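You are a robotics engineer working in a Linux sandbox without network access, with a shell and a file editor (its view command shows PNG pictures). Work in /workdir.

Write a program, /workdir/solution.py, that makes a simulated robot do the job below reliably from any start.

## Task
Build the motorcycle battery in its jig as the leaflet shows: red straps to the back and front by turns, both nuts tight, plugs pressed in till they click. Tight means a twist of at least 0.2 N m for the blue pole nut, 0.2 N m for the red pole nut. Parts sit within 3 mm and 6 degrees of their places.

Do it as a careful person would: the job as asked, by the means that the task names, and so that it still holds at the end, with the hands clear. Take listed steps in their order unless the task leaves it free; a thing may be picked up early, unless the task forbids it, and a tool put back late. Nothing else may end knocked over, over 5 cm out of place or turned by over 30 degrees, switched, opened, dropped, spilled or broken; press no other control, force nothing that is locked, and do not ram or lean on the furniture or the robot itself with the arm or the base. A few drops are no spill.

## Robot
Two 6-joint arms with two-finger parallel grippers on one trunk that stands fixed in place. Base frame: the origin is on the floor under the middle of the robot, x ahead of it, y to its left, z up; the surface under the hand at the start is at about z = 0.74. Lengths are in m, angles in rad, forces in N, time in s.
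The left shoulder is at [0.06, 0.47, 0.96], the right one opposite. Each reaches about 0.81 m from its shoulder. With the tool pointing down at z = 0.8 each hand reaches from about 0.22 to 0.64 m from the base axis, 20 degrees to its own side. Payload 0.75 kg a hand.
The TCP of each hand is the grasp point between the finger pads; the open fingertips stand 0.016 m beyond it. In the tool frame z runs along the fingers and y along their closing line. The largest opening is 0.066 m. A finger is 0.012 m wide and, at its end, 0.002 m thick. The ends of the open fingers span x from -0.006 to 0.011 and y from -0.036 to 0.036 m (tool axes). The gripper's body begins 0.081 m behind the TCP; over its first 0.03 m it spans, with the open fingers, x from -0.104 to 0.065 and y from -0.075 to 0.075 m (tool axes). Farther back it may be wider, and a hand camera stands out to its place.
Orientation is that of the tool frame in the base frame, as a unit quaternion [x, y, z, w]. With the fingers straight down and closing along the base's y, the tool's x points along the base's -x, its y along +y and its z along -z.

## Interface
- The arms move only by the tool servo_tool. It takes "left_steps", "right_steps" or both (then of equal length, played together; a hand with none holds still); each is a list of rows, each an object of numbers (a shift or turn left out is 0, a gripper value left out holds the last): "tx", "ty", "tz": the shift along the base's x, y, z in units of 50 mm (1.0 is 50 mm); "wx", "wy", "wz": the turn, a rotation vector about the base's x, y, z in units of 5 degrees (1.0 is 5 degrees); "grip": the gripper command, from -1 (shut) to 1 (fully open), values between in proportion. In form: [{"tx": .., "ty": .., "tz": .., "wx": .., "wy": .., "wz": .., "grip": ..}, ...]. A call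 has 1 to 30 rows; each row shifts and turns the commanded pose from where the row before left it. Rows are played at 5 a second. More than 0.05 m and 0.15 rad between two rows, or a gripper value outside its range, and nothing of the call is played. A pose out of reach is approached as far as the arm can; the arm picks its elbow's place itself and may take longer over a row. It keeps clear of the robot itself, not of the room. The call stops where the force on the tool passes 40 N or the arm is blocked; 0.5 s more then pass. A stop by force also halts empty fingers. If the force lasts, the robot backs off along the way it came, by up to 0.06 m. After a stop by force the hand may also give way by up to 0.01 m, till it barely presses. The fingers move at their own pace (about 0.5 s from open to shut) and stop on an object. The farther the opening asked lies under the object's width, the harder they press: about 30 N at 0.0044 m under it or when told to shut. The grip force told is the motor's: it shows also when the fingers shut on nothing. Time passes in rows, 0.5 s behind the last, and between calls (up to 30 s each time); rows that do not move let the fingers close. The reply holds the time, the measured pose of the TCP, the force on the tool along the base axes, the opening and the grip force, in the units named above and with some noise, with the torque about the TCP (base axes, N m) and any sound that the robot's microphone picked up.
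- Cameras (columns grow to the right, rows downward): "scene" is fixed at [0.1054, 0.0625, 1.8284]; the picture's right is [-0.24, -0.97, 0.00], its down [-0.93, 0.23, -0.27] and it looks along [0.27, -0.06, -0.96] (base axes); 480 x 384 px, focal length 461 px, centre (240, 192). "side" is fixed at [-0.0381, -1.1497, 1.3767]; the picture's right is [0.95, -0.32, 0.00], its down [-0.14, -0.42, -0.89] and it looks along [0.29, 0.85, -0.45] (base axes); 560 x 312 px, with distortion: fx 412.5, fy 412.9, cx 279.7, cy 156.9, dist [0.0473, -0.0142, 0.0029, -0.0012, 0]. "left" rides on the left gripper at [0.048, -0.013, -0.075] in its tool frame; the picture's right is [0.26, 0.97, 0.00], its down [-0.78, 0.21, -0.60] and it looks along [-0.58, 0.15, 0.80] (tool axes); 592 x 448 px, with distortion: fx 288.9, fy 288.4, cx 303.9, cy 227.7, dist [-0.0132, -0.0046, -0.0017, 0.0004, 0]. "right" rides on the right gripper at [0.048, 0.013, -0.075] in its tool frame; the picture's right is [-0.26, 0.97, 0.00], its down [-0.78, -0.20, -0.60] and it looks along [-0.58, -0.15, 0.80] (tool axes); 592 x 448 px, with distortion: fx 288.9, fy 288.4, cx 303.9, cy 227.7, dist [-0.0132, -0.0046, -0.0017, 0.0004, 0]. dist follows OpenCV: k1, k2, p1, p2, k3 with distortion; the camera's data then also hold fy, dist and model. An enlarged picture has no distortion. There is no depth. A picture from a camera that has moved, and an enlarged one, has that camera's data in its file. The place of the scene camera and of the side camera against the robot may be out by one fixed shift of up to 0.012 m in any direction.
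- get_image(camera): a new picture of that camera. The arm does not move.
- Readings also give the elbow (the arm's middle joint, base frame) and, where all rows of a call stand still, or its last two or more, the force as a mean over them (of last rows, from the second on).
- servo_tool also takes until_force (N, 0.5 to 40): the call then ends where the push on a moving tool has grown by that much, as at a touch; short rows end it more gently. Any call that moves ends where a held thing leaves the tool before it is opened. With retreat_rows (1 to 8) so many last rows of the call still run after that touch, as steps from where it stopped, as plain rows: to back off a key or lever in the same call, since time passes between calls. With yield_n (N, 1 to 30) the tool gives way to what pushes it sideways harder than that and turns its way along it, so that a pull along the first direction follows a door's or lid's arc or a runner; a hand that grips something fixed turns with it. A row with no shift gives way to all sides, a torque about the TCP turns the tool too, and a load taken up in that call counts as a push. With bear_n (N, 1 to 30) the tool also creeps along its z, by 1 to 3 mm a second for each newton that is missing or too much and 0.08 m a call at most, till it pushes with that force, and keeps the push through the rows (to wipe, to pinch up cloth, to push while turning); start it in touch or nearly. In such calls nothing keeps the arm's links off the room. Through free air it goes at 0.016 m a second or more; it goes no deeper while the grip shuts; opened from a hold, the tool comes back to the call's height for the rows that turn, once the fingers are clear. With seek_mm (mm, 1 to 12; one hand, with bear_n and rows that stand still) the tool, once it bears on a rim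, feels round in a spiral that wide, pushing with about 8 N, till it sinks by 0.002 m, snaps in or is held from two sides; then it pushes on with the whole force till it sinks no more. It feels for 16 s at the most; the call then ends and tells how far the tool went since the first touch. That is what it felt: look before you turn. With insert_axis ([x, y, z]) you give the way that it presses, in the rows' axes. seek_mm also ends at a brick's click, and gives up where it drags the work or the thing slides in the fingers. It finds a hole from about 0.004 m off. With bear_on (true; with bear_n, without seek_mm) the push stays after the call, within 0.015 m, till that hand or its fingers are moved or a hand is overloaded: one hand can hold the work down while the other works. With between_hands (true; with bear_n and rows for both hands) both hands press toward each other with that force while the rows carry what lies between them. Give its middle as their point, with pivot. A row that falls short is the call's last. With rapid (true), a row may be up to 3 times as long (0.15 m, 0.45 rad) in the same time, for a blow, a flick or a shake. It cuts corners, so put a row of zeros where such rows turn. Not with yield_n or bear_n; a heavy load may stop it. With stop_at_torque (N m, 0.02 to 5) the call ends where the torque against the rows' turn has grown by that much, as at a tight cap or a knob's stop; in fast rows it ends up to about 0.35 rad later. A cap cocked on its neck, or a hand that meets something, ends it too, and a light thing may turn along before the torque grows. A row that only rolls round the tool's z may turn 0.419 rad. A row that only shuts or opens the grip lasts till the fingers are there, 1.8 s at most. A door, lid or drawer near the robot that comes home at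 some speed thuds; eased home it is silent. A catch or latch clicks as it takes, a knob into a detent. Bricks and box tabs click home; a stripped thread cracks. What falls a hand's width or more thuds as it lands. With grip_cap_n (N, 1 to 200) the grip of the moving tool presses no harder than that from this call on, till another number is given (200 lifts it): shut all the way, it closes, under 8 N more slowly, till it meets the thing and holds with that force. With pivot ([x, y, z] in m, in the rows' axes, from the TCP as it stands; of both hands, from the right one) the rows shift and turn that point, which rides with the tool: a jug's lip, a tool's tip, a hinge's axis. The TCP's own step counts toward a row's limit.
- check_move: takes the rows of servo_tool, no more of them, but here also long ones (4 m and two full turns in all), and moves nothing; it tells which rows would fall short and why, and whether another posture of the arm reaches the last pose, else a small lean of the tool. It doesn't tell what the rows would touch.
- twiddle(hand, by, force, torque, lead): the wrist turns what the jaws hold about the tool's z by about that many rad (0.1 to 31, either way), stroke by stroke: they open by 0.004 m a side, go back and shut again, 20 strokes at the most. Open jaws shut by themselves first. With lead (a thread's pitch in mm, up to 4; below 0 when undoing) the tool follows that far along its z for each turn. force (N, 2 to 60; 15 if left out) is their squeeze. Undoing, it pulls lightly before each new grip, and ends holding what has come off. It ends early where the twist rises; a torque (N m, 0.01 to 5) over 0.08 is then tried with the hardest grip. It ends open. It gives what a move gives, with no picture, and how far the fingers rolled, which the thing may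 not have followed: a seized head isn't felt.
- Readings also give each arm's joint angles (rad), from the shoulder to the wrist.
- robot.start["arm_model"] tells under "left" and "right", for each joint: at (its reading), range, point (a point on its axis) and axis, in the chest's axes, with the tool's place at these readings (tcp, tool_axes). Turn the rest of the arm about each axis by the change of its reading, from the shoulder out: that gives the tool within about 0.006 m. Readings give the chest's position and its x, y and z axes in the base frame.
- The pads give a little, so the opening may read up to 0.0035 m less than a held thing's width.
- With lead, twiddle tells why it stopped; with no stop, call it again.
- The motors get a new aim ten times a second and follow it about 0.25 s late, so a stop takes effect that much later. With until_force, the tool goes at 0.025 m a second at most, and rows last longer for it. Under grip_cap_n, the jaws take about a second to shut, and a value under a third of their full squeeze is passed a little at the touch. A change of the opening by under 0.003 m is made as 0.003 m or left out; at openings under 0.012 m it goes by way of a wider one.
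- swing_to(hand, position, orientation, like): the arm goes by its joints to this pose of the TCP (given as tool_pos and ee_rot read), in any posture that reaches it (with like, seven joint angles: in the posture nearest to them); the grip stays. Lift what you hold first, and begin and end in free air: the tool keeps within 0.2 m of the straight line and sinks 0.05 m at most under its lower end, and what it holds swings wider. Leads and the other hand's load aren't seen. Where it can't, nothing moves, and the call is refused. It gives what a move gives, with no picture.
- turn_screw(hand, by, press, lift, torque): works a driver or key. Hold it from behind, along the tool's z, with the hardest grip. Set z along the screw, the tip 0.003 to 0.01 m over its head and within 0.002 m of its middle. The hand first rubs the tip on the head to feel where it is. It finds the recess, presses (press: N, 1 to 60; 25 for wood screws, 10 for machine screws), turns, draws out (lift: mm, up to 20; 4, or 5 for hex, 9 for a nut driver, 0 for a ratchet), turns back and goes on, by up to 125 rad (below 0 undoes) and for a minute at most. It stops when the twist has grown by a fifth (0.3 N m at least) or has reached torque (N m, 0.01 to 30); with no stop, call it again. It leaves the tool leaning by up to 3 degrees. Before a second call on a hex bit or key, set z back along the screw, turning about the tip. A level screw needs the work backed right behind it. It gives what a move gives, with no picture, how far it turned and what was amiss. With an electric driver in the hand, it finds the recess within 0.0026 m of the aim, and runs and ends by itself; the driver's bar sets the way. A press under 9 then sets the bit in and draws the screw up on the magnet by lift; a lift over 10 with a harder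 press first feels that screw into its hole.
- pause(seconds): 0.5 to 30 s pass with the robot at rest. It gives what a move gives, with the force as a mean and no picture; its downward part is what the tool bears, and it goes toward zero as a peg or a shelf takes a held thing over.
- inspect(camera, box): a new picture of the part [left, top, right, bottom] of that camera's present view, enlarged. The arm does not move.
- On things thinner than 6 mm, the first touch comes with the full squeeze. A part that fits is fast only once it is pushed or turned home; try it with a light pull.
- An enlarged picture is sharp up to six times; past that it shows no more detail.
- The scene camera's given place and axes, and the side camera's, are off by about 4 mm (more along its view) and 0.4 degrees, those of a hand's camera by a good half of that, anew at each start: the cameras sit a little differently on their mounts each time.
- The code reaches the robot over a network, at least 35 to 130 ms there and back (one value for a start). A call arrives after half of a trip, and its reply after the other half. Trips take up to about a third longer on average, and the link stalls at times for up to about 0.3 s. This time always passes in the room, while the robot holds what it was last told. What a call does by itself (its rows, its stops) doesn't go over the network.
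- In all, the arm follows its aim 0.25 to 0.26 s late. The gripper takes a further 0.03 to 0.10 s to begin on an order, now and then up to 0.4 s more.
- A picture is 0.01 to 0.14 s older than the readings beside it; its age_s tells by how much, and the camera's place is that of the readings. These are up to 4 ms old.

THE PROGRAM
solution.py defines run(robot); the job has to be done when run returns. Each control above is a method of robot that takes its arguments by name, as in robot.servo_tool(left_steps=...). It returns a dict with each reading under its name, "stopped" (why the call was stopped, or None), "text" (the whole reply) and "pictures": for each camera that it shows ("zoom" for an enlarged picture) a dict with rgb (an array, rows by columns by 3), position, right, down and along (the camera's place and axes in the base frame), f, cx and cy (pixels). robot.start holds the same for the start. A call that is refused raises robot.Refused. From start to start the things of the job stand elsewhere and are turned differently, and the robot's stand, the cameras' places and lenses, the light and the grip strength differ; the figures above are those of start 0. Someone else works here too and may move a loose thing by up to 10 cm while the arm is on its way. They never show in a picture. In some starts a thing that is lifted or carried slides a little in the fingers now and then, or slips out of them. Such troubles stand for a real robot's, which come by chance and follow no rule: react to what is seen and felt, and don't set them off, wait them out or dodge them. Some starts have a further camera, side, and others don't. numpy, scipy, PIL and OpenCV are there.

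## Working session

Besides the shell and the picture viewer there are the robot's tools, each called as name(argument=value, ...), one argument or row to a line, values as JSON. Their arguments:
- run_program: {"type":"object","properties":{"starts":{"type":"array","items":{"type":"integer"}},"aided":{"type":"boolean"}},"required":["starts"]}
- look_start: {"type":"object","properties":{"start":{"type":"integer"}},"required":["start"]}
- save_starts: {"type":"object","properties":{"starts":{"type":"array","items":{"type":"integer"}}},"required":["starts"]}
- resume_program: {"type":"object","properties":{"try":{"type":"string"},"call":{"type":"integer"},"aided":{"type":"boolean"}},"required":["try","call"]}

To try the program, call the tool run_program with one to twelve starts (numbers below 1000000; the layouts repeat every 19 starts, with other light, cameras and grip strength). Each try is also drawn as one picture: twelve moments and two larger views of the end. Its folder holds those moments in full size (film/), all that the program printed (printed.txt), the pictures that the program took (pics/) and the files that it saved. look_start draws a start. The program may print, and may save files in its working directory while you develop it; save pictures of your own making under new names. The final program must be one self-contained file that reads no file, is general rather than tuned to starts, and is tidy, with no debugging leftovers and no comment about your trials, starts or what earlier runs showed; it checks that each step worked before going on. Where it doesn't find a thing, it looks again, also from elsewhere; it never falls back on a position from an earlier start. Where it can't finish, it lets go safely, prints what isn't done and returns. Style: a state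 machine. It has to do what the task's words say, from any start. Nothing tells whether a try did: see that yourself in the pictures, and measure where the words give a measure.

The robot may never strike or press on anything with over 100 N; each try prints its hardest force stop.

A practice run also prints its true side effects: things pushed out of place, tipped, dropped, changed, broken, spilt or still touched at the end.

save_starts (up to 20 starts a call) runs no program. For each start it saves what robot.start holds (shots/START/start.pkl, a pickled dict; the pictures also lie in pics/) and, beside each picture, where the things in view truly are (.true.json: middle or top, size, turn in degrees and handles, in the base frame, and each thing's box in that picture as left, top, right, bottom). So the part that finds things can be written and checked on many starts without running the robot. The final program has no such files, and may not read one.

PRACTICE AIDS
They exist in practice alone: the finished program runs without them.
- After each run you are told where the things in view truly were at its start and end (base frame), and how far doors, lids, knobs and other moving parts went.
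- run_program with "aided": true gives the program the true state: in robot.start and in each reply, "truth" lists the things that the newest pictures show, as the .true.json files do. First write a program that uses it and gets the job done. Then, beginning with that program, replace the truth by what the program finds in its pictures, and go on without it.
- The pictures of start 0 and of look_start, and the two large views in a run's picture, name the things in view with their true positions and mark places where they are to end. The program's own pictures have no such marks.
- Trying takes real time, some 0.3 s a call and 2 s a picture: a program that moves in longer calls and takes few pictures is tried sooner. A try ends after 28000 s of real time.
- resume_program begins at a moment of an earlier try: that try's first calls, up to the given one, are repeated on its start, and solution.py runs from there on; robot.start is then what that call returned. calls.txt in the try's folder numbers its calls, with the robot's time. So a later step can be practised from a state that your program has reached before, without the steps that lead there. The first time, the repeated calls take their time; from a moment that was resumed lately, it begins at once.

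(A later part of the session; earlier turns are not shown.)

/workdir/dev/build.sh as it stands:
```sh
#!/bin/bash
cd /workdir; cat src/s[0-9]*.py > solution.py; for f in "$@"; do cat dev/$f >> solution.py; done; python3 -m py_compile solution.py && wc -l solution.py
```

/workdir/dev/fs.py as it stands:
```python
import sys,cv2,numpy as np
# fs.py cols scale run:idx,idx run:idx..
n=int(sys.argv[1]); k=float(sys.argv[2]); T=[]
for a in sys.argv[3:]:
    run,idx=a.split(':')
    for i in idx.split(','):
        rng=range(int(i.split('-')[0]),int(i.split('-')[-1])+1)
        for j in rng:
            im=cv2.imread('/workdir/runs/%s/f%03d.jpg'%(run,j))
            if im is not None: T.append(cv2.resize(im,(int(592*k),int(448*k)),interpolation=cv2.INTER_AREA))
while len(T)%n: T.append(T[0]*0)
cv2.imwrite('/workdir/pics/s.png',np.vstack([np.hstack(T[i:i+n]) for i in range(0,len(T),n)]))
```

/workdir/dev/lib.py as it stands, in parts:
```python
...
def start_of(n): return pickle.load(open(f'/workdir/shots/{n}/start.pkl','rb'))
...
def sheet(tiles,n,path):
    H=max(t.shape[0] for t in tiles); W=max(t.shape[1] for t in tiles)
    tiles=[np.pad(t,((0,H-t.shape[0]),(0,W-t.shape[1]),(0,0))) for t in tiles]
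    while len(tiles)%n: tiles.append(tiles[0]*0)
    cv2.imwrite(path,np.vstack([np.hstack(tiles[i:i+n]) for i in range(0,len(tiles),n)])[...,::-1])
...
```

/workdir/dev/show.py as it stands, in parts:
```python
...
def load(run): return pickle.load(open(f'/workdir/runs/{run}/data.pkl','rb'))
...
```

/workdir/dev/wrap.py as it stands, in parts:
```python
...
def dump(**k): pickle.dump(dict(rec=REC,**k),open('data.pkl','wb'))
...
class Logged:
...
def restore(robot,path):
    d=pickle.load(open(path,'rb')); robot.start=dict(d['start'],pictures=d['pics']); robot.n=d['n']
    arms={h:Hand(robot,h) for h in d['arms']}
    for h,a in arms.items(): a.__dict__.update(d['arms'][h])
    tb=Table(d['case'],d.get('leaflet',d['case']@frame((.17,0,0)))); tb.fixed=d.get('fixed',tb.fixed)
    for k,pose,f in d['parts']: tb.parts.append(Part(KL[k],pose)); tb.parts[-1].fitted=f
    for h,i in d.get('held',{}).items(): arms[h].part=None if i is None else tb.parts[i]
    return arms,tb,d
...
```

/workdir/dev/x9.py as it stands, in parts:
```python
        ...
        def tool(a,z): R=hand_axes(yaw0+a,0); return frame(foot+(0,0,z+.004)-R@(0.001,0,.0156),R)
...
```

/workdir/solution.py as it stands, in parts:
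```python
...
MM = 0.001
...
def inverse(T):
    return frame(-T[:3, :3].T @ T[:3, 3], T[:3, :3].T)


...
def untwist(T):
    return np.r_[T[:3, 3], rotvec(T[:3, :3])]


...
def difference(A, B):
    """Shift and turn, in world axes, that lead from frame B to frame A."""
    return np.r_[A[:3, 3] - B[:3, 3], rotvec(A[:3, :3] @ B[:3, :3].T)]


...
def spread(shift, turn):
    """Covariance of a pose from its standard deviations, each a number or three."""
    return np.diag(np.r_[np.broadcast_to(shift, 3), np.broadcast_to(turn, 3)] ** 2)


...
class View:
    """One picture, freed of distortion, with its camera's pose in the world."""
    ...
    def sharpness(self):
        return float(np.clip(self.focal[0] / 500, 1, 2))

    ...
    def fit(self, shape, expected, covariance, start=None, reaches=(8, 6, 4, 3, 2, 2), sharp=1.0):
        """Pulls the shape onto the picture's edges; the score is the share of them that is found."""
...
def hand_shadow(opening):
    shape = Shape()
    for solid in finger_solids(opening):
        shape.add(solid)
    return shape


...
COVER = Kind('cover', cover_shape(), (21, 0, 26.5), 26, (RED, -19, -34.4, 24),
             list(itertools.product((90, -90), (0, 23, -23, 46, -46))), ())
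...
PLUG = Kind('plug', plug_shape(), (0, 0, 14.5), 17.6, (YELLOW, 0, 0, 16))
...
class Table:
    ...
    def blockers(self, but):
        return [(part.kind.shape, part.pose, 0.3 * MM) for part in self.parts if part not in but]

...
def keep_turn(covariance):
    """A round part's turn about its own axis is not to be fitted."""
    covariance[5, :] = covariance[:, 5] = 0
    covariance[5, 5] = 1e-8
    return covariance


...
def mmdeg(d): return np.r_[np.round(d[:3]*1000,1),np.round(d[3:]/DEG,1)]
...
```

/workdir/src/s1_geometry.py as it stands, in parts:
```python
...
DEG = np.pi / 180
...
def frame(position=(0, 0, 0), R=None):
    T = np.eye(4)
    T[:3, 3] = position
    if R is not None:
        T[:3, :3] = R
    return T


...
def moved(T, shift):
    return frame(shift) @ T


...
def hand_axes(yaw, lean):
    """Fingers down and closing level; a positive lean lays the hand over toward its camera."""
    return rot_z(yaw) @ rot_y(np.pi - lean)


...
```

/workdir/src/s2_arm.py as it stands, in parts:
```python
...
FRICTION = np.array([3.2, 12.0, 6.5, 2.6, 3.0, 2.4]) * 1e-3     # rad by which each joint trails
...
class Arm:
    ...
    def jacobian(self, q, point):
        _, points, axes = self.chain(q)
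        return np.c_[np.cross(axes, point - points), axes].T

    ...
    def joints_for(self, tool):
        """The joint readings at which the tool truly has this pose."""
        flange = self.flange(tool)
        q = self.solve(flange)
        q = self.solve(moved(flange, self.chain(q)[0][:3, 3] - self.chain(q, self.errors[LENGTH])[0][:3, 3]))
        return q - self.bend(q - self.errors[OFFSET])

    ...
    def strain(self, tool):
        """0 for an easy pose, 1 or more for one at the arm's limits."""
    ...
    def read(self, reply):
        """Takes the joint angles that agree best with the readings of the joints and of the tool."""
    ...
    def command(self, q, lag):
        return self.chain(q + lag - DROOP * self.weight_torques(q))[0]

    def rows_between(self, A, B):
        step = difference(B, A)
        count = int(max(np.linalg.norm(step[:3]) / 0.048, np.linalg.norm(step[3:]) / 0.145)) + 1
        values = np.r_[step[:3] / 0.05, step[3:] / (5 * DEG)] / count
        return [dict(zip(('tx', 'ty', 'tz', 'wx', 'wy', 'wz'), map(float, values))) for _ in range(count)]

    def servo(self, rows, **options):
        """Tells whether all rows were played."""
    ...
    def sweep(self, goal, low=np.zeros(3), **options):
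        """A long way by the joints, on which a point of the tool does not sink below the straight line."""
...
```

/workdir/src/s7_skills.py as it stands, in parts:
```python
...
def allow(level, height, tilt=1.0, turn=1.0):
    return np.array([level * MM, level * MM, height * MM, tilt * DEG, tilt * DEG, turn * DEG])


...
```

```bash
cd /workdir; cut -c1-330 runs/025_start1/printed.txt | head -20; cut -c1-300 runs/025_start1/log.txt | sed -n 1,40p; python3 dev/fs.py 4 0.6 025_start1:1-14
```

```text
plug left lean -50 cost 5.8 True [0.431  0.1975 0.866 ]
   took [-0.6  1.9 -3.3 -0.1  0.1 -0. ] True 0.0159
   hold 0.5 [ 0.8 -2.8  3.4 -2.7 -0.5 -0. ]
   target 0.67 [ 0.1 -3.3  1.8  0.2  0.1  0.1]
   aligned [-0.1  0.6 -1.2 -0.   0.   0.2]
   touch 10.7 [ 1.5 -2.  10.7 -0.4 -0.3  0.3] [0.7 0.5 4.5] stopped in row 8: force
   truth [('ller plug', [0.294, -0.213, 0.759], [0.747, 0.771], -90.0, 0), ('ller plug', [0.33, -0.213, 0.759], [0.747, 0.771], -90.0, 0), ('ller plug', [0.432, 0.192, 0.889], [0.876, 0.902], -105.0, 6), ('ller plug', [0.294, -0.247, 0.759], [0.747, 0.771], -90.0, 0), ('ller plug', [0.33, -0.247, 0.759], [0.747, 0.771], -90.0, 0
   push 8 10.4 [-0.8  0.6  4.3] stopped in row 10: force
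   push 8 10.9 [0.6 0.  2.5] stopped in row 7: force
   push 8 10.6 [-1.2 -0.2  3.2] stopped in row 4: force
   seen 0.04 [ 0.1 -2.1  0.2  0.   0.  -0. ]
   truth [('ller plug', [0.294, -0.213, 0.759], [0.747, 0.771], -90.0, 0), ('ller plug', [0.33, -0.213, 0.759], [0.747, 0.771], -90.0, 0), ('ller plug', [0.489, 0.292, 0.752], [0.74, 0.764], -125.0, 180), ('ller plug', [0.294, -0.247, 0.759], [0.747, 0.771], -90.0, 0), ('ller plug', [0.33, -0.247, 0.759], [0.747, 0.771], -90.0, 
plug left lean -45 cost 4.8 True [0.431  0.1745 0.866 ]
   took [ 0.9 -0.5  0.1 -0.4 -0.3 -0. ] True 0.0159
   hold 0.67 [-0.   0.  -0.4 -1.3 -0.3  0. ]
   target 0.63 [ 0.1 -2.9  1.6 -0.1 -0.   0.1]
   aligned [-0.8 -0.4 -1.1 -0.   0.  -0.1]
   touch 1.6 [ 1.5 -0.2  1.6 -0.5  0.2  0.5] [1.1 0.2 5.3] stopped in row 14: force
   truth [('ller plug', [0.294, -0.213, 0.759], [0.747, 0.771], -90.0, 0), ('ller plug', [0.433, 0.173, 0.88], [0.868, 0.893], -105.0, 3), ('ller plug', [0.489, 0.292, 0.752], [0.74, 0.764], -125.0, 180), ('ller plug', [0.294, -0.247, 0.759], [0.747, 0.771], -90.0, 0), ('ller plug', [0.33, -0.247, 0.759], [0.747, 0.771], -90.0, 
   push 8 1.5 [-2.5  1.4  4. ] stopped in row 8: force
404 932.2 servo_tool left {'rows': 1, 'sum': [0, 0, 0, 0, 0, 0], 'g': [0.21]} | pos [0.3875, 0.0819, 0.8909] q [0.857, 0.59, 0.0, 1.269, 0.033, 1.262, 2.215] F [-0.9, 0.7, -1.0] T [-0.11, -0.04, -0.02] open 0.0403 gf 0.0 stop - | 
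405 933.8 servo_tool left {'rows': 5, 'sum': [-1.3, 0.9, 40.4, -0.1, 0.1, 0.6], 'g': []} | pos [0.386, 0.0841, 0.9192] q [0.857, 0.572, 0.0, 1.203, 0.031, 1.372, 2.225] F [-0.5, 0.2, -2.2] T [-0.07, 0.0, -0.02] open 0.0403 gf 0.1 stop - | 
406 934.6 servo_tool left {'rows': 1, 'sum': [-0.5, 0.5, 17.5, -0.0, 0.0, -0.1], 'g': []} | pos [0.386, 0.0838, 0.9364] q [0.859, 0.562, 0.0, 1.162, 0.031, 1.422, 2.227] F [-0.1, -0.1, -2.1] T [-0.07, 0.01, -0.04] open 0.0403 gf 0.0 stop - | 
407 938.8 servo_tool left {'rows': 1, 'sum': [0, 0, 0, 0, 0, 0], 'g': [-0.1]} | pos [0.386, 0.0832, 0.9385] q [0.859, 0.56, 0.0, 1.159, 0.033, 1.424, 2.227] F [0.0, 1.1, -1.0] T [-0.02, -0.06, -0.02] open 0.0293 gf 0.1 stop - | 
408 944.0 servo_tool left {'rows': 23, 'sum': [-22.3, -290.3, -1.9, -28.7, -82.4, -124.3], 'g': []} | pos [0.3648, -0.2064, 0.9417] q [1.103, 1.009, 0.0, 0.585, 0.269, 0.656, -0.225] F [-2.6, 5.1, -0.1] T [0.07, 0.02, -0.02] open 0.0293 gf 0.0 stop - | 
409 945.9 servo_tool left {'rows': 7, 'sum': [9.0, 0.0, -128.1, 1.0, -0.3, 1.1], 'g': []} | pos [0.3708, -0.2039, 0.8141] q [1.098, 1.168, 0.0, 0.696, 0.389, 0.407, -0.38] F [-2.3, 5.1, 1.7] T [0.07, 0.03, -0.08] open 0.0293 gf 0.1 stop - | 
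410 inspect {'camera': 'left', 'box': [211, 0, 450, 181]}
# 001 locate plug 0.44 [-2.3 -0.2 -1.5] [0. 0. 0.]
411 947.3 servo_tool left {'rows': 3, 'sum': [-6.9, 0.4, -27.9, 0.8, 0.6, 0.1], 'g': []} | pos [0.3669, -0.2034, 0.7882] q [1.107, 1.211, 0.0, 0.688, 0.382, 0.379, -0.365] F [-1.0, 2.3, 1.3] T [0.04, 0.04, -0.02] open 0.0293 gf 0.0 stop - | 
412 948.2 servo_tool left {'rows': 2, 'sum': [1.4, -4.4, 17.2, -1.3, -0.5, -0.2], 'g': []} | pos [0.367, -0.2064, 0.7944] q [1.107, 1.211, 0.0, 0.674, 0.396, 0.38, -0.384] F [-1.9, 3.0, 0.3] T [-0.06, -0.06, 0.02] open 0.0293 gf 0.0 stop - | 
413 949.2 servo_tool left {'rows': 2, 'sum': [3.6, 3.8, -2.6, 0.6, 0.4, 0.3], 'g': []} | pos [0.3674, -0.2055, 0.7939] q [1.107, 1.211, 0.0, 0.674, 0.384, 0.386, -0.368] F [0.7, -0.8, -0.2] T [-0.06, -0.06, 0.0] open 0.0293 gf 0.0 stop - | 
414 951.0 servo_tool left {'until_force': 6, 'rows': 4, 'sum': [-0.4, 1.5, -25.3, 0.4, 0.1, 0.1], 'g': []} | pos [0.3678, -0.2046, 0.7834] q [1.105, 1.227, 0.0, 0.681, 0.407, 0.356, -0.394] F [0.4, -1.6, 0.6] T [0.09, 0.04, -0.05] open 0.0293 gf 0.1 stop - | 
415 952.0 servo_tool left {'rows': 2, 'sum': [-1.5, 3.4, -6.5, 0.9, 0.4, 0.0], 'g': []} | pos [0.3662, -0.2021, 0.7769] q [1.105, 1.229, 0.0, 0.696, 0.419, 0.353, -0.407] F [1.0, -1.9, 3.4] T [-0.01, 0.03, 0.02] open 0.0293 gf 0.1 stop - | 
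416 952.9 servo_tool left {'rows': 2, 'sum': [3.2, -5.4, 22.7, -2.2, -0.8, 0.4], 'g': []} | pos [0.3681, -0.2048, 0.784] q [1.105, 1.227, 0.0, 0.681, 0.412, 0.354, -0.393] F [-0.6, 1.6, 0.6] T [0.05, 0.02, -0.05] open 0.0293 gf 0.1 stop - | 
417 953.9 servo_tool left {'rows': 2, 'sum': [-3.1, 5.6, -23.3, 2.2, 0.7, -0.4], 'g': []} | pos [0.3665, -0.2019, 0.7766] q [1.103, 1.227, 0.0, 0.702, 0.436, 0.347, -0.422] F [-1.5, 4.1, 9.0] T [0.15, -0.06, 0.09] open 0.0293 gf 0.1 stop - | 
418 954.8 servo_tool left {'grip_cap_n': 200, 'rows': 1, 'sum': [0, 0, 0, 0, 0, 0], 'g': [-1.0]} | pos [0.3674, -0.2016, 0.7768] q [1.103, 1.227, 0.0, 0.702, 0.429, 0.347, -0.417] F [-1.0, 0.9, 4.0] T [-0.07, -0.02, 0.0] open 0.0159 gf 33.2 stop - | 
419 956.4 servo_tool left {'rows': 5, 'sum': [-0.2, 0.3, 52.4, -0.6, -0.4, -0.1], 'g': []} | pos [0.3659, -0.1994, 0.8015] q [1.105, 1.168, 0.0, 0.721, 0.358, 0.41, -0.347] F [3.4, -5.3, -2.1] T [-0.07, 0.0, 0.03] open 0.0159 gf 33.0 stop - | 
420 958.4 servo_tool left {'rows': 7, 'sum': [-4.4, 4.2, 155.0, -1.4, -0.5, -0.6], 'g': []} | pos [0.3642, -0.1988, 0.9505] q [1.101, 0.981, 0.0, 0.593, 0.241, 0.703, -0.202] F [0.5, -0.1, -1.5] T [-0.07, 0.0, 0.04] open 0.0159 gf 33.1 stop - | 
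421 962.4 servo_tool left {'rows': 17, 'sum': [70.0, 411.8, -17.8, 1.7, -0.4, -13.5], 'g': []} | pos [0.4361, 0.2123, 0.9598] q [0.269, 0.223, 0.0, 1.894, 1.079, 1.004, -1.778] F [3.1, -1.8, 0.0] T [0.04, -0.02, 0.08] open 0.0159 gf 32.7 stop - | 
422 963.5 servo_tool left {'rows': 3, 'sum': [-2.2, -0.7, -37.8, 0.9, 0.5, -0.5], 'g': []} | pos [0.4331, 0.2127, 0.9327] q [0.269, 0.267, 0.0, 1.934, 1.126, 0.972, -1.885] F [0.7, 0.3, 0.2] T [0.01, 0.05, -0.07] open 0.0159 gf 32.9 stop - | 
423 inspect {'camera': 'left', 'box': [225, 112, 386, 233]}
# 002 inspect_hold plug 0.50 [-0.  -0.9  0.3] [-2.8  0.3 -0. ]
424 inspect {'camera': 'left', 'box': [76, 0, 468, 297]}
# 003 fetch plug 0.67 [ 0.1 -3.3  1.8] [0.2 0.1 0.1]
425 965.6 servo_tool left {'rows': 6, 'sum': [4.4, -5.7, -16.4, 3.6, -0.2, 0.7], 'g': []} | pos [0.4339, 0.2086, 0.9118] q [0.3, 0.298, 0.0, 1.932, 1.084, 0.906, -1.845] F [-1.8, 1.0, 0.8] T [-0.05, 0.04, -0.04] open 0.0159 gf 33.5 stop - | 
426 967.8 servo_tool left {'until_force': 5, 'rows': 14, 'sum': [-2.8, 0.6, -23.8, 0.3, 0.5, -0.0], 'g': []} | pos [0.4354, 0.2063, 0.9076] q [0.304, 0.311, 0.0, 1.932, 1.103, 0.894, -1.868] F [0.7, 0.5, 4.5] T [-0.03, -0.05, 0.07] open 0.0159 gf 33.2 stop STOP | stopped in row 8: force
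427 get_image {'camera': 'scene'}
428 inspect {'camera': 'left', 'box': [193, 36, 437, 220]}
# checkpoint 428 
429 970.7 servo_tool left {'until_force': 8, 'rows': 19, 'sum': [-2.1, 3.9, -25.8, 0.8, 1.1, 0.1], 'g': []} | pos [0.4345, 0.2078, 0.9073] q [0.3, 0.312, 0.0, 1.927, 1.087, 0.908, -1.84] F [-0.8, 0.6, 4.3] T [-0.07, -0.07, 0.1] open 0.0159 gf 32.7 stop STOP | stopped in row 10: force
430 973.0 servo_tool left {'until_force': 8, 'rows': 19, 'sum': [-3.1, -0.0, -25.8, 0.5, -0.1, -0.5], 'g': []} | pos [0.435, 0.2076, 0.9079] q [0.302, 0.312, 0.0, 1.922, 1.077, 0.908, -1.841] F [0.6, 0.0, 2.5] T [0.01, -0.06, 0.0] open 0.0159 gf 33.2 stop STOP | stopped in row 7: force
431 974.5 servo_tool left {'until_force': 8, 'rows': 19, 'sum': [-2.9, 1.2, -26.3, 0.2, 0.4, 0.2], 'g': []} | pos [0.4352, 0.2078, 0.9075] q [0.298, 0.312, 0.0, 1.934, 1.103, 0.901, -1.861] F [-1.2, -0.2, 3.2] T [-0.06, -0.06, 0.03] open 0.0159 gf 33.0 stop STOP | stopped in row 4: force
432 inspect {'camera': 'left', 'box': [196, 40, 435, 221]}
433 975.6 servo_tool left {'rows': 1, 'sum': [0, 0, 0, 0, 0, 0], 'g': [-0.28]} | pos [0.4351, 0.2079, 0.9074] q [0.298, 0.312, 0.0, 1.934, 1.103, 0.902, -1.868] F [0.1, -0.4, -0.5] T [0.0, 0.04, -0.1] open 0.0238 gf 0.1 stop - | heard: thud
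434 977.3 servo_tool left {'rows': 6, 'sum': [0.1, -0.9, 47.7, -0.5, -1.1, -0.5], 'g': []} | pos [0.4341, 0.208, 0.9449] q [0.298, 0.241, 0.0, 1.89, 1.025, 0.963, -1.744] F [0.2, 0.0, -2.3] T [0.01, -0.07, 0.12] open 0.0238 gf 0.0 stop - | 
435 inspect {'camera': 'left', 'box': [228, 0, 443, 163]}
# 006 locate plug 0.04 [ 0.1 -2.1  0.2] [ 0.  0. -0.]
436 get_image {'camera': 'scene'}
437 981.3 servo_tool left {'rows': 1, 'sum': [0, 0, 0, 0, 0, 0], 'g': [-0.1]} | pos [0.4348, 0.2079, 0.9465] q [0.3, 0.239, 0.0, 1.888, 1.023, 0.963, -1.742] F [0.6, -0.6, -1.3] T [-0.03, 0.0, 0.07] open 0.0298 gf 0.1 stop - | 
438 985.3 servo_tool left {'rows': 17, 'sum': [-107.5, -415.6, -7.5, -0.7, 1.3, 13.2], 'g': []} | pos [0.3266, -0.2086, 0.9402] q [1.168, 0.974, 0.0, 0.618, 0.155, 0.721, -0.11] F [-2.8, 4.6, 0.2] T [0.08, 0.07, -0.04] open 0.0298 gf 0.0 stop - | [ WARN:0@0.058] global loadsave.cpp:275 findDecoder imread_('/workdir/runs/025_start1/f014.jpg'): can't open/read file: check file path/integrity
```

View /workdir/pics/s.png

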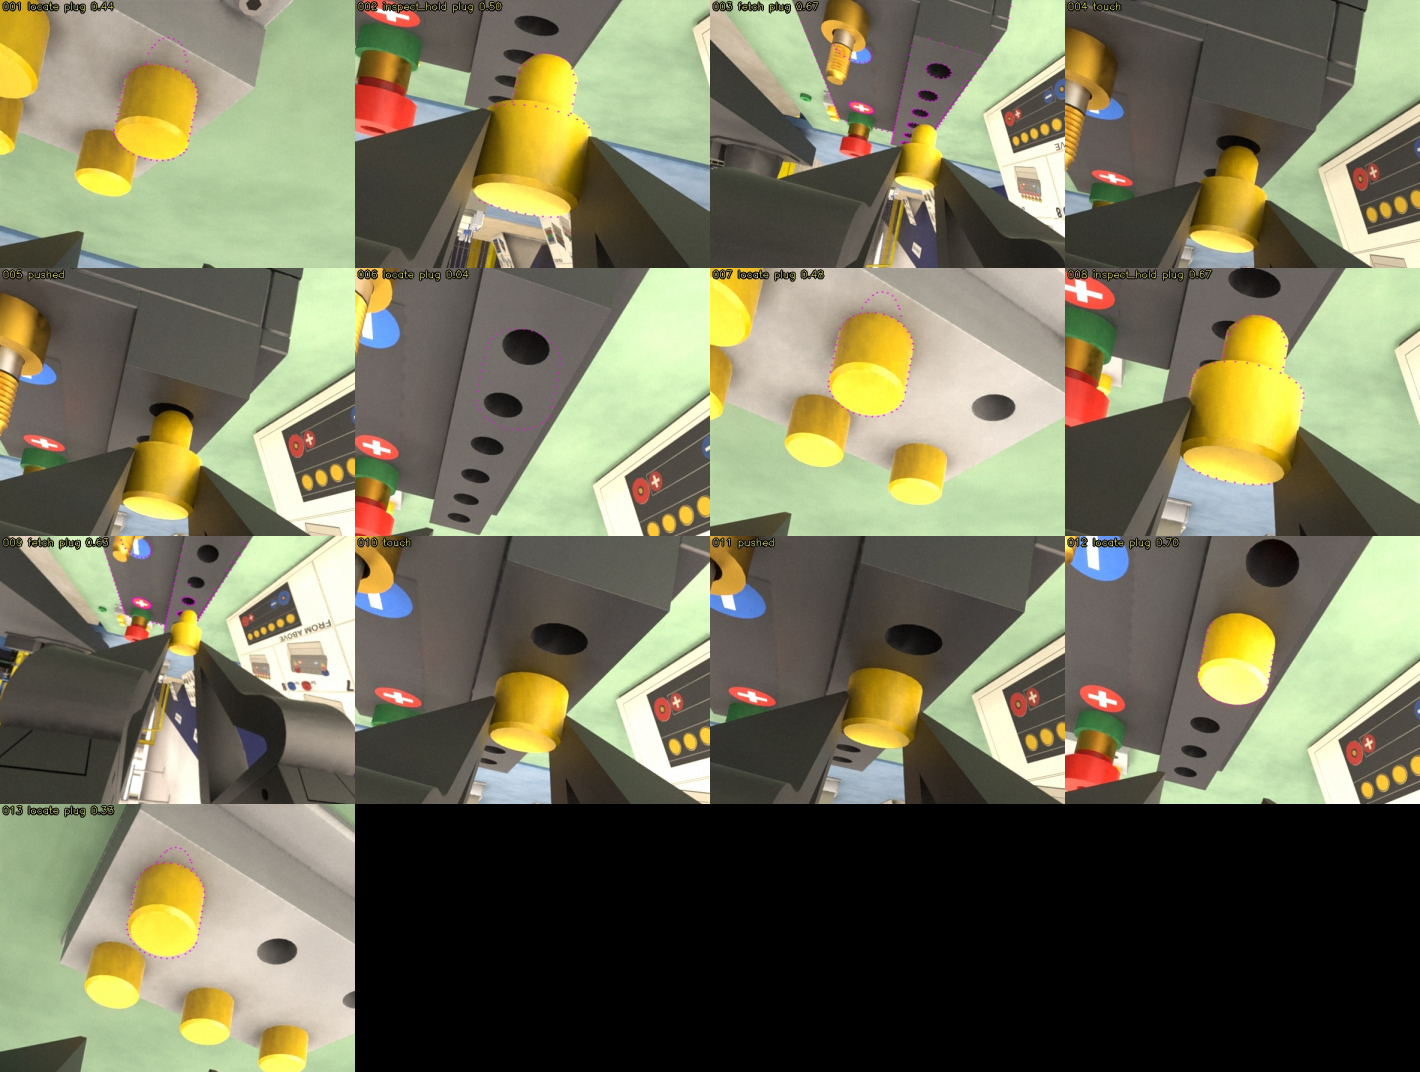

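```bash
cd /workdir; cat dev/lib.py; cat > dev/t.py <<'EOF'
import sys; sys.path.insert(0,'/workdir')
from solution import *
SAVE[0]=False
D=pickle.load(open('runs/025_start1/data.pkl','rb'))
def view_of(r):
    v=View.__new__(View); v.image=cv2.imdecode(r['jpg'],1).astype(np.float32)/255; v.focal=r['focal']; v.centre=r['centre']; v.size=np.array(v.image.shape[1::-1]); v.camera=r['camera']; v.blockers=[]
    if r['tool'] is not None: v.blockers.append((hand_shadow(r['opening']),r['tool'],1.2*MM))
    return v
for r in D['rec']:
    v=view_of(r)
    if 'fetch' in r['tag']:
        f=v.fit(COVER.shape,r['expected'],spread(.01,.05),r['pose'],sharp=v.sharpness()); print(r['tag'],round(f.score,2),mmdeg(difference(f.pose,r['expected'])), np.sqrt(np.diag(np.linalg.inv(f.information)))*1000)
        print('  cam',mmdeg(difference(r['expected']@inverse(f.pose)@v.camera,v.camera)))
    if 'inspect_hold' in r['tag']:
        f=v.fit(PLUG.shape,r['expected'],keep_turn(spread(.003,.1)),r['pose'],sharp=v.sharpness()); print(r['tag'],round(f.score,2),mmdeg(difference(f.pose,r['expected'])))
d=pickle.load(open('runs/023_start1/ck0403.pkl','rb'))
for h,a in d['arms'].items():
    print(h,np.round(a['errors']*1000,1)); print(np.round([s[0] for s in a['sightings']],2))
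print([ (k,mmdeg(untwist(inverse(d['case'])@p))) for k,p,f in d['parts'] if k==3])
EOF
python3 dev/t.py
```

```text
"""dev: loads the sources into this namespace"""
import glob,pickle,json,sys,time,os
for _f in sorted(glob.glob('/workdir/src/s[0-9]*.py')): exec(compile(open(_f).read(),_f,'exec'))
np.set_printoptions(precision=4,suppress=True,linewidth=200)
class Fake:
    def __init__(s,start): s.start=start
def start_of(n): return pickle.load(open(f'/workdir/shots/{n}/start.pkl','rb'))
def draw(view,shape,pose,im=None,colour=(255,0,255),k=1):
    if im is None:
        im=np.uint8(view.image*255)
        if k!=1: im=cv2.resize(im,None,fx=k,fy=k,interpolation=cv2.INTER_CUBIC)
    rows=shape.rows[view.showing(shape,pose)]
    for p in view.pixels(apply(pose,rows[:,:3])): cv2.circle(im,tuple(np.int32(np.round(((p+.5)*k-.5)*16))),16,colour,-1,cv2.LINE_AA,4)
    return im
def sheet(tiles,n,path):
    H=max(t.shape[0] for t in tiles); W=max(t.shape[1] for t in tiles)
    tiles=[np.pad(t,((0,H-t.shape[0]),(0,W-t.shape[1]),(0,0))) for t in tiles]
    while len(tiles)%n: tiles.append(tiles[0]*0)
    cv2.imwrite(path,np.vstack([np.hstack(tiles[i:i+n]) for i in range(0,len(tiles),n)])[...,::-1])
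def refine(build,p,free,items,reaches=(6,4,3,2,2),sig=0.003,quiet=False):
    "items: [view,pose,expected,covariance]; poses are updated in place"
    p=dict(p); p0=dict(p)
    for reach in reaches:
        sh=build(p); Hs=np.eye(len(free))/sig**2; gs=Hs@np.array([p0[k]-p[k] for k in free]); keep=[]; tot=[]
        alts=[build({**p,k:p[k]+1e-5}) for k in free]
        for it in items:
            v,T,T0,C=it[:4]; ok=v.showing(sh,T); E=sh.rows[ok]
            if len(E)<10: keep.append(None); continue
            u,n=v.normals(E,T); d,w=v.match(u,n,E[:,9].astype(int),reach); J=v.jacobian(E,T,n)
            Jp=np.array([((a.rows[ok,:3]-E[:,:3])*J[:,:3]).sum(1)/1e-5 for a in alts]).T
            ww=0.3*w/(1+(d/(reach*0.6))**2)**2; P=np.linalg.inv(C)
            A=np.linalg.inv(J.T@(J*ww[:,None])+P); B=J.T@(Jp*ww[:,None]); a=J.T@(ww*d)-P@untwist(inverse(T0)@T)
            Hs+=Jp.T@(Jp*ww[:,None])-B.T@A@B; gs+=Jp.T@(ww*d)-B.T@A@a; keep.append((A,B,a)); tot.append(np.mean(w*np.exp(-d**2)))
        x=np.linalg.solve(Hs,gs)
        for k,dx in zip(free,x): p[k]+=dx
        for it,kk in zip(items,keep):
            if kk: it[1]=it[1]@twist(kk[0]@(kk[2]-kk[1]@x))
    if not quiet: print('score %.2f'%np.mean(tot),' '.join('%s=%.2f(%.2f)'%(k,p[k]*1000,s*1000) for k,s in zip(free,np.sqrt(np.diag(np.linalg.inv(Hs))))))
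    return p
LAY={0:(.39,0),1:(.39,.1),2:(.39,.05),3:(.44,0),4:(.44,.15),5:(.39,0),6:(.39,.05),7:(.39,.1),8:(.54,.1),9:(.44,.05),10:(.39,.1),11:(.44,0),12:(.44,0),13:(.44,0),14:(.49,.1),15:(.39,-.1),16:(.49,0),17:(.44,.1),18:(.44,.05)}
def true_case(n): X,Y=LAY[n%19]; return frame((X+.02,.04+Y,TABLE))
def V(r):
    v=View.__new__(View); rgb=r['rgb'] if 'rgb' in r else cv2.imdecode(r['jpg'],1); v.image=rgb.astype(np.float32)/255; v.focal=r['focal']; v.centre=r['centre']; v.camera=r['camera']; v.size=np.array(rgb.shape[1::-1]); v.blockers=[]; return v
002 inspect_hold plug 0.50 0.63 [ 0.1 -1.4  0.2 -5.9 -1.1 -0.1]
003 fetch plug 0.67 0.6 [-0.1 -3.2  1.8  0.6  0.5  0.2] [0.1176 0.4542 0.1767 2.3606 3.7352 2.06  ]
  cam [-0.3  4.2 -3.5 -0.6 -0.5 -0.2]
008 inspect_hold plug 0.67 0.72 [ 0.2 -0.9 -0.1 -3.1 -0.9 -0. ]
009 fetch plug 0.63 0.59 [-0.2 -3.2  1.6  0.7  0.6  0.2] [0.1844 0.6375 0.3128 4.9536 6.3031 3.0122]
  cam [-0.6  4.4 -3.  -0.7 -0.6 -0.2]
left [ 13.5  -2.6  -3.3 -24.   22.5 -80.2   0.    0.3   0.6  11.5  10.5  -0.    5.    0.7   1.9  -0.4   0.3   0.6  -0.2   1.4   4.4   3.7   1.3]
[[ 0.73  0.62  0.97  0.09  1.7   0.56]
 [ 1.15 -0.1   2.16 -0.71  0.69  2.62]
 [-0.31 -0.13  2.55  1.33  1.22  0.68]
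 [ 0.26 -0.87  2.37  0.42  1.14 -0.88]
 [ 0.01  0.58  1.24  0.74  1.78 -1.17]
 [ 1.39  0.74  0.83 -0.67  1.99 -0.29]
 [ 1.42  0.65  1.04 -0.63  1.71  2.18]
 [ 0.92 -0.78  2.56 -0.3   0.45  2.89]]
right [ 13.4   2.8  -4.2 -32.4  56.1   5.4   0.    0.2   0.2  15.    7.9   0.   13.1   1.4   2.2  -1.   -0.2  -2.4   0.6   0.4   5.3  -2.3   0.1]
[[ 0.94  0.72  0.86  0.3   1.11  1.44]
 [ 1.37  0.05  2.13 -1.7   0.43 -1.72]
 [ 0.26  0.37  1.9   1.54  1.15  0.89]
 [ 1.02 -0.28  2.18  0.21  0.43 -0.26]
 [ 0.34  0.46  1.25  0.86  1.45 -1.2 ]
 [ 1.37  0.72  0.89 -0.49  1.15  1.5 ]
 [ 1.36 -0.2   2.31 -1.63  0.34 -1.89]
 [ 0.62  0.78  0.89  0.91  1.23  1.46]]
[(3, array([ -0.3,   0.8, 100.6,  -0.1,  -0.3,  -0.2]))]
```

```bash
cd /workdir; cat > dev/x11.py <<'EOF'
def run(robot):
    robot=Logged(robot); arms,tb,d=restore(robot,'/workdir/runs/017_start1/ck0050.pkl'); L=arms['left']; rng=np.random.default_rng(1); out=[]
    poses=[frame((.40,.15,.97),hand_axes(0,0)),frame((.37,-.2,.88),hand_axes(-70*DEG,48*DEG)),frame((.62,.1,.95),hand_axes(-40*DEG,35*DEG))]
    for i,P in enumerate(poses):
        print(np.round(L.joints_for(P),2),L.strain(P)); L.sweep(P)
        for mode in (1,3,6):
            E=[]
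            for k in range(14):
                goal=moved(P,rng.normal(0,.0015,3)); now=L.tool(); allowed=allow(1,1.5,1.5,3)
                miss=difference(goal,now)/allowed
                A=np.r_[L.jacobian(L.q,now[:3,3])/allowed[:,None],np.diag(0.15/0.003*FRICTION/0.004)]
                dq=np.linalg.lstsq(A,np.r_[miss,np.zeros(6)],rcond=None)[0]; q0=L.q.copy(); lag0=L.lag.copy()
                way=np.where(abs(dq)>.0008,np.sign(dq),0); lag=np.where(way!=0,way*FRICTION,np.clip(lag0,-FRICTION,FRICTION)); dq=dq*abs(way)
                last=L.command(q0,lag0); rows=[]
                for t in list(np.arange(1,mode+1)/mode)+[1]:
                    aim=L.command(q0+dq*t,lag0+(lag-lag0)*min(1,2*t)); rows+=L.rows_between(last,aim); last=aim
                L.servo(rows); L.lag=np.clip(lag+q0+dq-L.q,-FRICTION,FRICTION)
                E.append(difference(L.tool(),goal)[:3]); out.append((i,mode,q0,lag0,dq,lag,L.q.copy()))
            print(i,mode,np.round(np.sqrt(np.mean(np.square(E),0))*1000,2))
    pickle.dump(out,open('out.pkl','wb'))
EOF
dev/build.sh wrap.py x7.py x11.py
```

```text
1330 solution.py
```

resume_program(
  try="017_start1",
  call=50,
  aided=true,
)

```text
start 1: the program ran to its end; ended at 331 s after 129 calls; force stops 0; side effects: none; picture: runs/026_start1/film.png
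truly, at the start (base frame, m): minus end group middle [0.39, 0.402, 0.816], turned -90.0 degrees; small plate group middle [0.39, 0.51, 0.8], turned -90.0 degrees; small plate group middle [0.39, 0.33, 0.8], turned -90.0 degrees; small plate group middle [0.39, 0.438, 0.8], turned -90.0 degrees; small plate group middle [0.39, 0.366, 0.8], turned -90.0 degrees; plus end group middle [0.39, 0.474, 0.816], turned 90.0 degrees; small battery cover middle [0.44, -0.093, 0.758], turned 110.0 degrees; post seal middle [0.463, -0.219, 0.744], turned -83.0 degrees; terminal bush middle [0.35, -0.344, 0.744], turned 19.0 degrees; post seal middle [0.238, -0.145, 0.744], turned -172.0 degrees; terminal bush middle [0.31, 0.114, 0.744], turned -156.0 degrees; blue pole nut middle [0.338, -0.092, 0.747], turned -84.0 degrees; red pole nut middle [0.24, -0.031, 0.747], turned -63.0 degrees; filler plug middle [0.294, -0.213, 0.759], turned -90.0 degrees; filler plug middle [0.33, -0.213, 0.759], turned -90.0 degrees; filler plug middle [0.366, -0.213, 0.759], turned -90.0 degrees
truly, at the end (base frame, m): minus end group middle [0.39, 0.402, 0.816], turned -90.0 degrees; small plate group middle [0.39, 0.51, 0.8], turned -90.0 degrees; small plate group middle [0.39, 0.33, 0.8], turned -90.0 degrees; small plate group middle [0.39, 0.438, 0.8], turned -90.0 degrees; small plate group middle [0.39, 0.366, 0.8], turned -90.0 degrees; plus end group middle [0.39, 0.474, 0.816], turned 90.0 degrees; small battery cover middle [0.44, -0.093, 0.758], turned 110.0 degrees; post seal middle [0.463, -0.219, 0.744], turned -83.0 degrees; terminal bush middle [0.35, -0.344, 0.744], turned 19.0 degrees; post seal middle [0.238, -0.145, 0.744], turned -172.0 degrees; terminal bush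 middle [0.31, 0.114, 0.744], turned -156.0 degrees; blue pole nut middle [0.338, -0.092, 0.747], turned -84.0 degrees; filler plug middle [0.294, -0.213, 0.759], turned -90.0 degrees; filler plug middle [0.33, -0.213, 0.759], turned -90.0 degrees; filler plug middle [0.366, -0.213, 0.759], turned -90.0 degrees; filler plug middle [0.294, -0.247, 0.759], turned -90.0 degrees
[0.75 0.38 1.35 0.02 1.39 0.85] 0
0 1 [0.86 0.49 0.76]
0 3 [0.65 0.83 0.82]
0 6 [0.58 0.57 1.01]
[ 1.11  1.04  0.69  0.15  0.55 -0.09] 0.7848173443041547
1 1 [0.94 0.79 2.66]
1 3 [0.52 1.08 2.87]
1 6 [1.23 1.01 2.88]
[ 0.55  0.77  0.88  0.12  0.86 -0.08] 0.44028228452383983
2 1 [0.91 0.78 2.94]
2 3 [0.74 0.98 2.24]
2 6 [1.18 0.73 2.25]
```

```bash
cd /workdir; python3 - <<'EOF'
import pickle,numpy as np
np.set_printoptions(precision=1,suppress=True,linewidth=200)
o=pickle.load(open('runs/026_start1/out.pkl','rb'))
for i,mode,q0,l0,dq,l,q in o:
    if i==1 and mode in(1,6) or i==2 and mode==3: print(i,mode,' | '.join('%5.1f %5.1f %5.1f'%(l0[j]*1000,(l+dq)[j]*1000,(q-q0)[j]*1000) for j in(0,1,2,4)))
EOF
```

```text
1 1  -3.2  -8.8  -5.3 |   9.1   9.1   0.5 |   6.3  10.4  -0.4 |  -3.0  12.4  -0.3
1 1  -3.2  -3.2  -0.0 |   8.6   8.6   0.9 |   6.5   7.7   0.8 |   3.0   5.0  12.3
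1 1  -3.2  -3.2  -0.4 |   7.7   7.7   1.5 |   6.5   6.5  11.9 |  -3.0  -7.3 -17.7
1 1  -2.8  -2.8   0.3 |   6.2 -14.0  -0.4 |  -5.4  -9.4  -6.9 |   3.0  -5.5   0.3
1 1  -3.1  -3.1  -1.1 | -12.0  14.0   0.3 |  -2.5  -2.5  -1.8 |  -3.0 -12.6 -14.1
1 1  -2.1  -6.0  -4.2 |  12.0  12.0   3.9 |  -0.6   7.6   3.3 |   1.5  11.6  14.8
1 1  -1.8   6.5   3.8 |   8.1 -14.9   0.0 |   4.4 -11.1  -6.8 |  -3.0  -5.7  -2.3
1 1   2.7  -4.6  -1.9 | -12.0 -13.7  -0.5 |  -4.3  -4.3  -0.7 |  -3.0  10.6   6.9
1 1  -2.6   4.1   2.0 | -12.0 -12.0  -0.1 |  -3.5  -3.5  -0.4 |   3.0  -9.6  -9.6
1 1   2.2   5.3   3.8 | -11.9 -17.1  -1.1 |  -3.2  -9.0  -0.2 |   0.0  18.8  14.5
1 1   1.4   1.4  -0.0 | -12.0 -12.0  -0.1 |  -6.5   8.5   8.5 |   3.0   4.5   2.6
1 1   1.4  -8.0  -5.9 | -11.9 -16.4  -2.2 |   0.1 -10.9 -12.2 |   1.9   1.9   8.7
1 1  -2.1   5.9   3.7 | -12.0 -13.0  -0.3 |   1.4   1.4  -0.6 |  -3.0  -3.8  -0.6
1 1   2.2  -7.9  -6.4 | -12.0 -14.1  -7.1 |   2.0   7.9   9.4 |  -3.0  11.6  -1.4
1 6  -2.3   5.4   1.1 |  11.8  11.8   0.1 |  -6.5  -8.0  -3.3 |  -3.0   4.2  -4.2
1 6   3.2   5.2   2.7 |  11.7  11.7   1.1 |  -4.7   8.8   8.9 |   3.0  16.5  12.3
1 6   2.5   2.5   0.7 |  10.6 -15.6  -2.0 |  -0.1 -11.7  -7.2 |   3.0   3.0   6.6
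1 6   1.7  -6.5  -3.6 | -12.0 -13.7  -4.8 |  -4.5  -9.7   0.1 |  -3.0  -5.3 -13.8
1 6  -3.0   5.2   4.0 |  -8.9  14.2  -0.0 |  -6.5  10.3  21.2 |   3.0   9.3   2.3
1 6   1.3   1.3   0.4 |  12.0 -13.6  -0.9 |  -6.5 -14.4 -12.8 |   3.0 -18.7 -10.7
1 6   0.8   0.8   0.1 | -12.0 -12.0  -4.6 |  -1.6  -1.6   3.7 |  -3.0   9.6   5.1
1 6   0.8  -5.6  -1.3 |  -7.4  18.3   0.2 |  -5.3  10.7   9.9 |   3.0 -12.9 -10.2
1 6  -3.2  -5.5  -3.3 |  12.0  13.9   0.5 |   0.8   0.8   0.5 |  -2.7  -4.4  -1.7
1 6  -2.2   4.5   0.5 |  12.0  15.2   3.0 |   0.3   0.3  -1.4 |  -2.7 -12.3   0.2
1 6   3.2   5.3   2.6 |  12.0 -14.1  -0.6 |   1.7 -10.0 -11.2 |  -3.0   6.0   1.3
1 6   2.7  -4.0  -2.0 | -12.0 -15.7  -0.8 |   1.2  10.8   3.0 |   3.0  34.8  28.2
1 6  -2.1   6.5   2.9 | -12.0 -12.9  -1.8 |   6.5  -7.9 -12.2 |   3.0  -5.6   1.8
1 6   3.2  -5.6  -3.8 | -11.0  17.7   0.7 |   4.3  10.1   6.5 |  -3.0 -15.2 -19.1
2 3  -3.2  -3.2  -0.5 | -12.0  14.2   0.2 |   1.2  11.1   8.9 |  -3.0   7.9   4.7
2 3  -2.7  -5.3  -2.2 |  12.0  12.0   1.8 |   2.2  -7.3  -6.4 |   3.0   3.0   1.8
2 3  -3.0   7.8   4.6 |  10.2  10.2  -0.0 |  -0.9   7.5  10.9 |   1.2   5.9  -0.1
2 3   3.2   3.2   0.8 |  10.2 -15.0   0.1 |  -3.4 -10.7  -4.8 |   3.0  -4.3   3.9
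2 3   2.4  -6.9  -5.9 | -12.0 -12.0  -1.4 |  -5.9 -10.8  -6.8 |  -3.0 -18.1 -14.1
2 3  -1.1   6.0   2.9 | -10.6 -10.6  -0.7 |  -4.0  -4.0  -7.6 |  -3.0   6.4  10.1
2 3   3.1   6.3   2.6 |  -9.9  15.1   0.7 |   3.6  12.4  12.6 |  -3.0   7.3   0.1
2 3   3.2   4.2   2.2 |  12.0  12.9   0.9 |  -0.1  -7.7  -5.5 |   3.0 -11.3 -10.3
2 3   2.1  -7.7  -4.9 |  11.9 -15.4  -3.0 |  -2.1   9.6  13.0 |  -1.1  29.3  19.6
2 3  -2.8   6.4   3.1 | -12.0 -12.0  -1.0 |  -3.4 -10.0  -4.5 |   3.0 -19.5  -5.8
2 3   3.2   3.2   1.3 | -11.0  14.9  -0.2 |  -5.5  -5.5   0.1 |  -3.0 -17.1 -13.6
2 3   1.9  -5.3   0.3 |  12.0  12.0   1.0 |  -5.6  -5.6  -1.2 |  -3.0   5.1  -3.8
2 3  -3.2  -7.4  -6.7 |  11.0  12.9   0.5 |  -4.4  -4.4   0.2 |   3.0   3.0   1.8
2 3  -0.7   6.5   1.1 |  12.0 -14.4  -0.1 |  -4.7   7.8   6.5 |   1.2  19.3  17.4
```

```bash
cd /workdir; cat > dev/t.py <<'EOF'
exec(open('/workdir/dev/lib.py').read())
tiles=[]
for n in range(19):
    s=start_of(n); im=s['pictures']['scene']['rgb']; tiles.append(cv2.resize(im,(380,304),interpolation=cv2.INTER_AREA))
    p=s['pictures']['scene']; print(n,np.round(p['position'],2),round(p['f']),im.shape,'dist' in p,end='; ')
sheet(tiles,5,'pics/s.png')
print(json.load(open(glob.glob('shots/3/pics/*scene*.true.json')[0])))
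EOF
python3 dev/t.py | cut -c1-2500
```

```text
0 [0.11 0.06 1.83] 461 (384, 480, 3) False; 1 [0.1  0.83 1.44] 466 (384, 480, 3) False; 2 [ 0.32 -0.03  1.8 ] 394 (384, 480, 3) False; 3 [-0.28 -0.8   1.72] 528 (384, 480, 3) False; 4 [0.47 0.19 1.8 ] 470 (384, 480, 3) False; 5 [ 0.23 -0.12  1.83] 423 (384, 480, 3) False; 6 [-0.03  0.01  1.76] 405 (384, 480, 3) False; 7 [0.6  0.07 2.15] 528 (384, 480, 3) False; 8 [0.36 0.07 1.85] 424 (384, 480, 3) False; 9 [0.72 0.1  1.79] 477 (384, 480, 3) False; 10 [0.12 0.87 1.42] 470 (384, 480, 3) False; 11 [0.74 0.06 1.78] 435 (384, 480, 3) False; 12 [0.17 0.5  1.66] 468 (384, 480, 3) False; 13 [0.58 0.08 1.79] 455 (384, 480, 3) False; 14 [ 0.73 -0.09  1.79] 400 (384, 480, 3) False; 15 [-0.05 -0.15  2.11] 528 (384, 480, 3) False; 16 [ 0.13 -0.45  2.13] 528 (384, 480, 3) False; 17 [0.73 0.02 1.76] 455 (384, 480, 3) False; 18 [-0.12 -0.37  1.52] 435 (384, 480, 3) False; {'time_s': 0.0, 'things': [{'name': 'minus end group', 'centre': [0.44, 0.302, 0.816], 'size': [0.018, 0.066, 0.141], 'yaw': -90.0, 'tilt': 0, 'foot_top_z': [0.746, 0.887], 'box': [178, 113, 198, 146]}, {'name': 'small plate group', 'centre': [0.44, 0.41, 0.8], 'size': [0.018, 0.066, 0.108], 'yaw': -90.0, 'tilt': 0, 'foot_top_z': [0.746, 0.854], 'box': [157, 99, 176, 131]}, {'name': 'small plate group', 'centre': [0.44, 0.23, 0.8], 'size': [0.018, 0.066, 0.108], 'yaw': -90.0, 'tilt': 0, 'foot_top_z': [0.746, 0.854], 'box': [192, 124, 213, 158]}, {'name': 'small plate group', 'centre': [0.44, 0.338, 0.8], 'size': [0.018, 0.066, 0.108], 'yaw': -90.0, 'tilt': 0, 'foot_top_z': [0.746, 0.854], 'box': [171, 111, 190, 141]}, {'name': 'small plate group', 'centre': [0.44, 0.266, 0.8], 'size': [0.018, 0.066, 0.108], 'yaw': -90.0, 'tilt': 0, 'foot_top_z': [0.746, 0.854], 'box': [185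, 120, 205, 152]}, {'name': 'plus end group', 'centre': [0.44, 0.374, 0.816], 'size': [0.018, 0.066, 0.141], 'yaw': 90.0, 'tilt': 0, 'foot_top_z': [0.746, 0.887], 'box': [164, 99, 180, 136]}, {'name': 'small battery cover', 'centre': [0.331, -0.038, 0.758], 'size': [0.148, 0.081, 0.036], 'yaw': 67.0, 'tilt': 0, 'foot_top_z': [0.74, 0.776], 'box': [210, 196, 256, 248]}, {'name': 'post seal', 'centre': [0.47, -0.105, 0.744], 'size': [0.021, 0.021, 0.008], 'yaw': 80.0, 'tilt': 0, 'foot_top_z': [0.74, 0.748]}, {'name': 'terminal bush', 'centre': [0.37, -0.448, 0.744], 'size': [0.017, 0.017, 0.009], 'yaw': -120.0, 'tilt': 0, 'foot_top_z': [0.74, 0.749], 'box': [359, 311, 367, 320]}, {'name': 'post seal', 'centre': [0.565, 0.091, 0.744], 'siz
```

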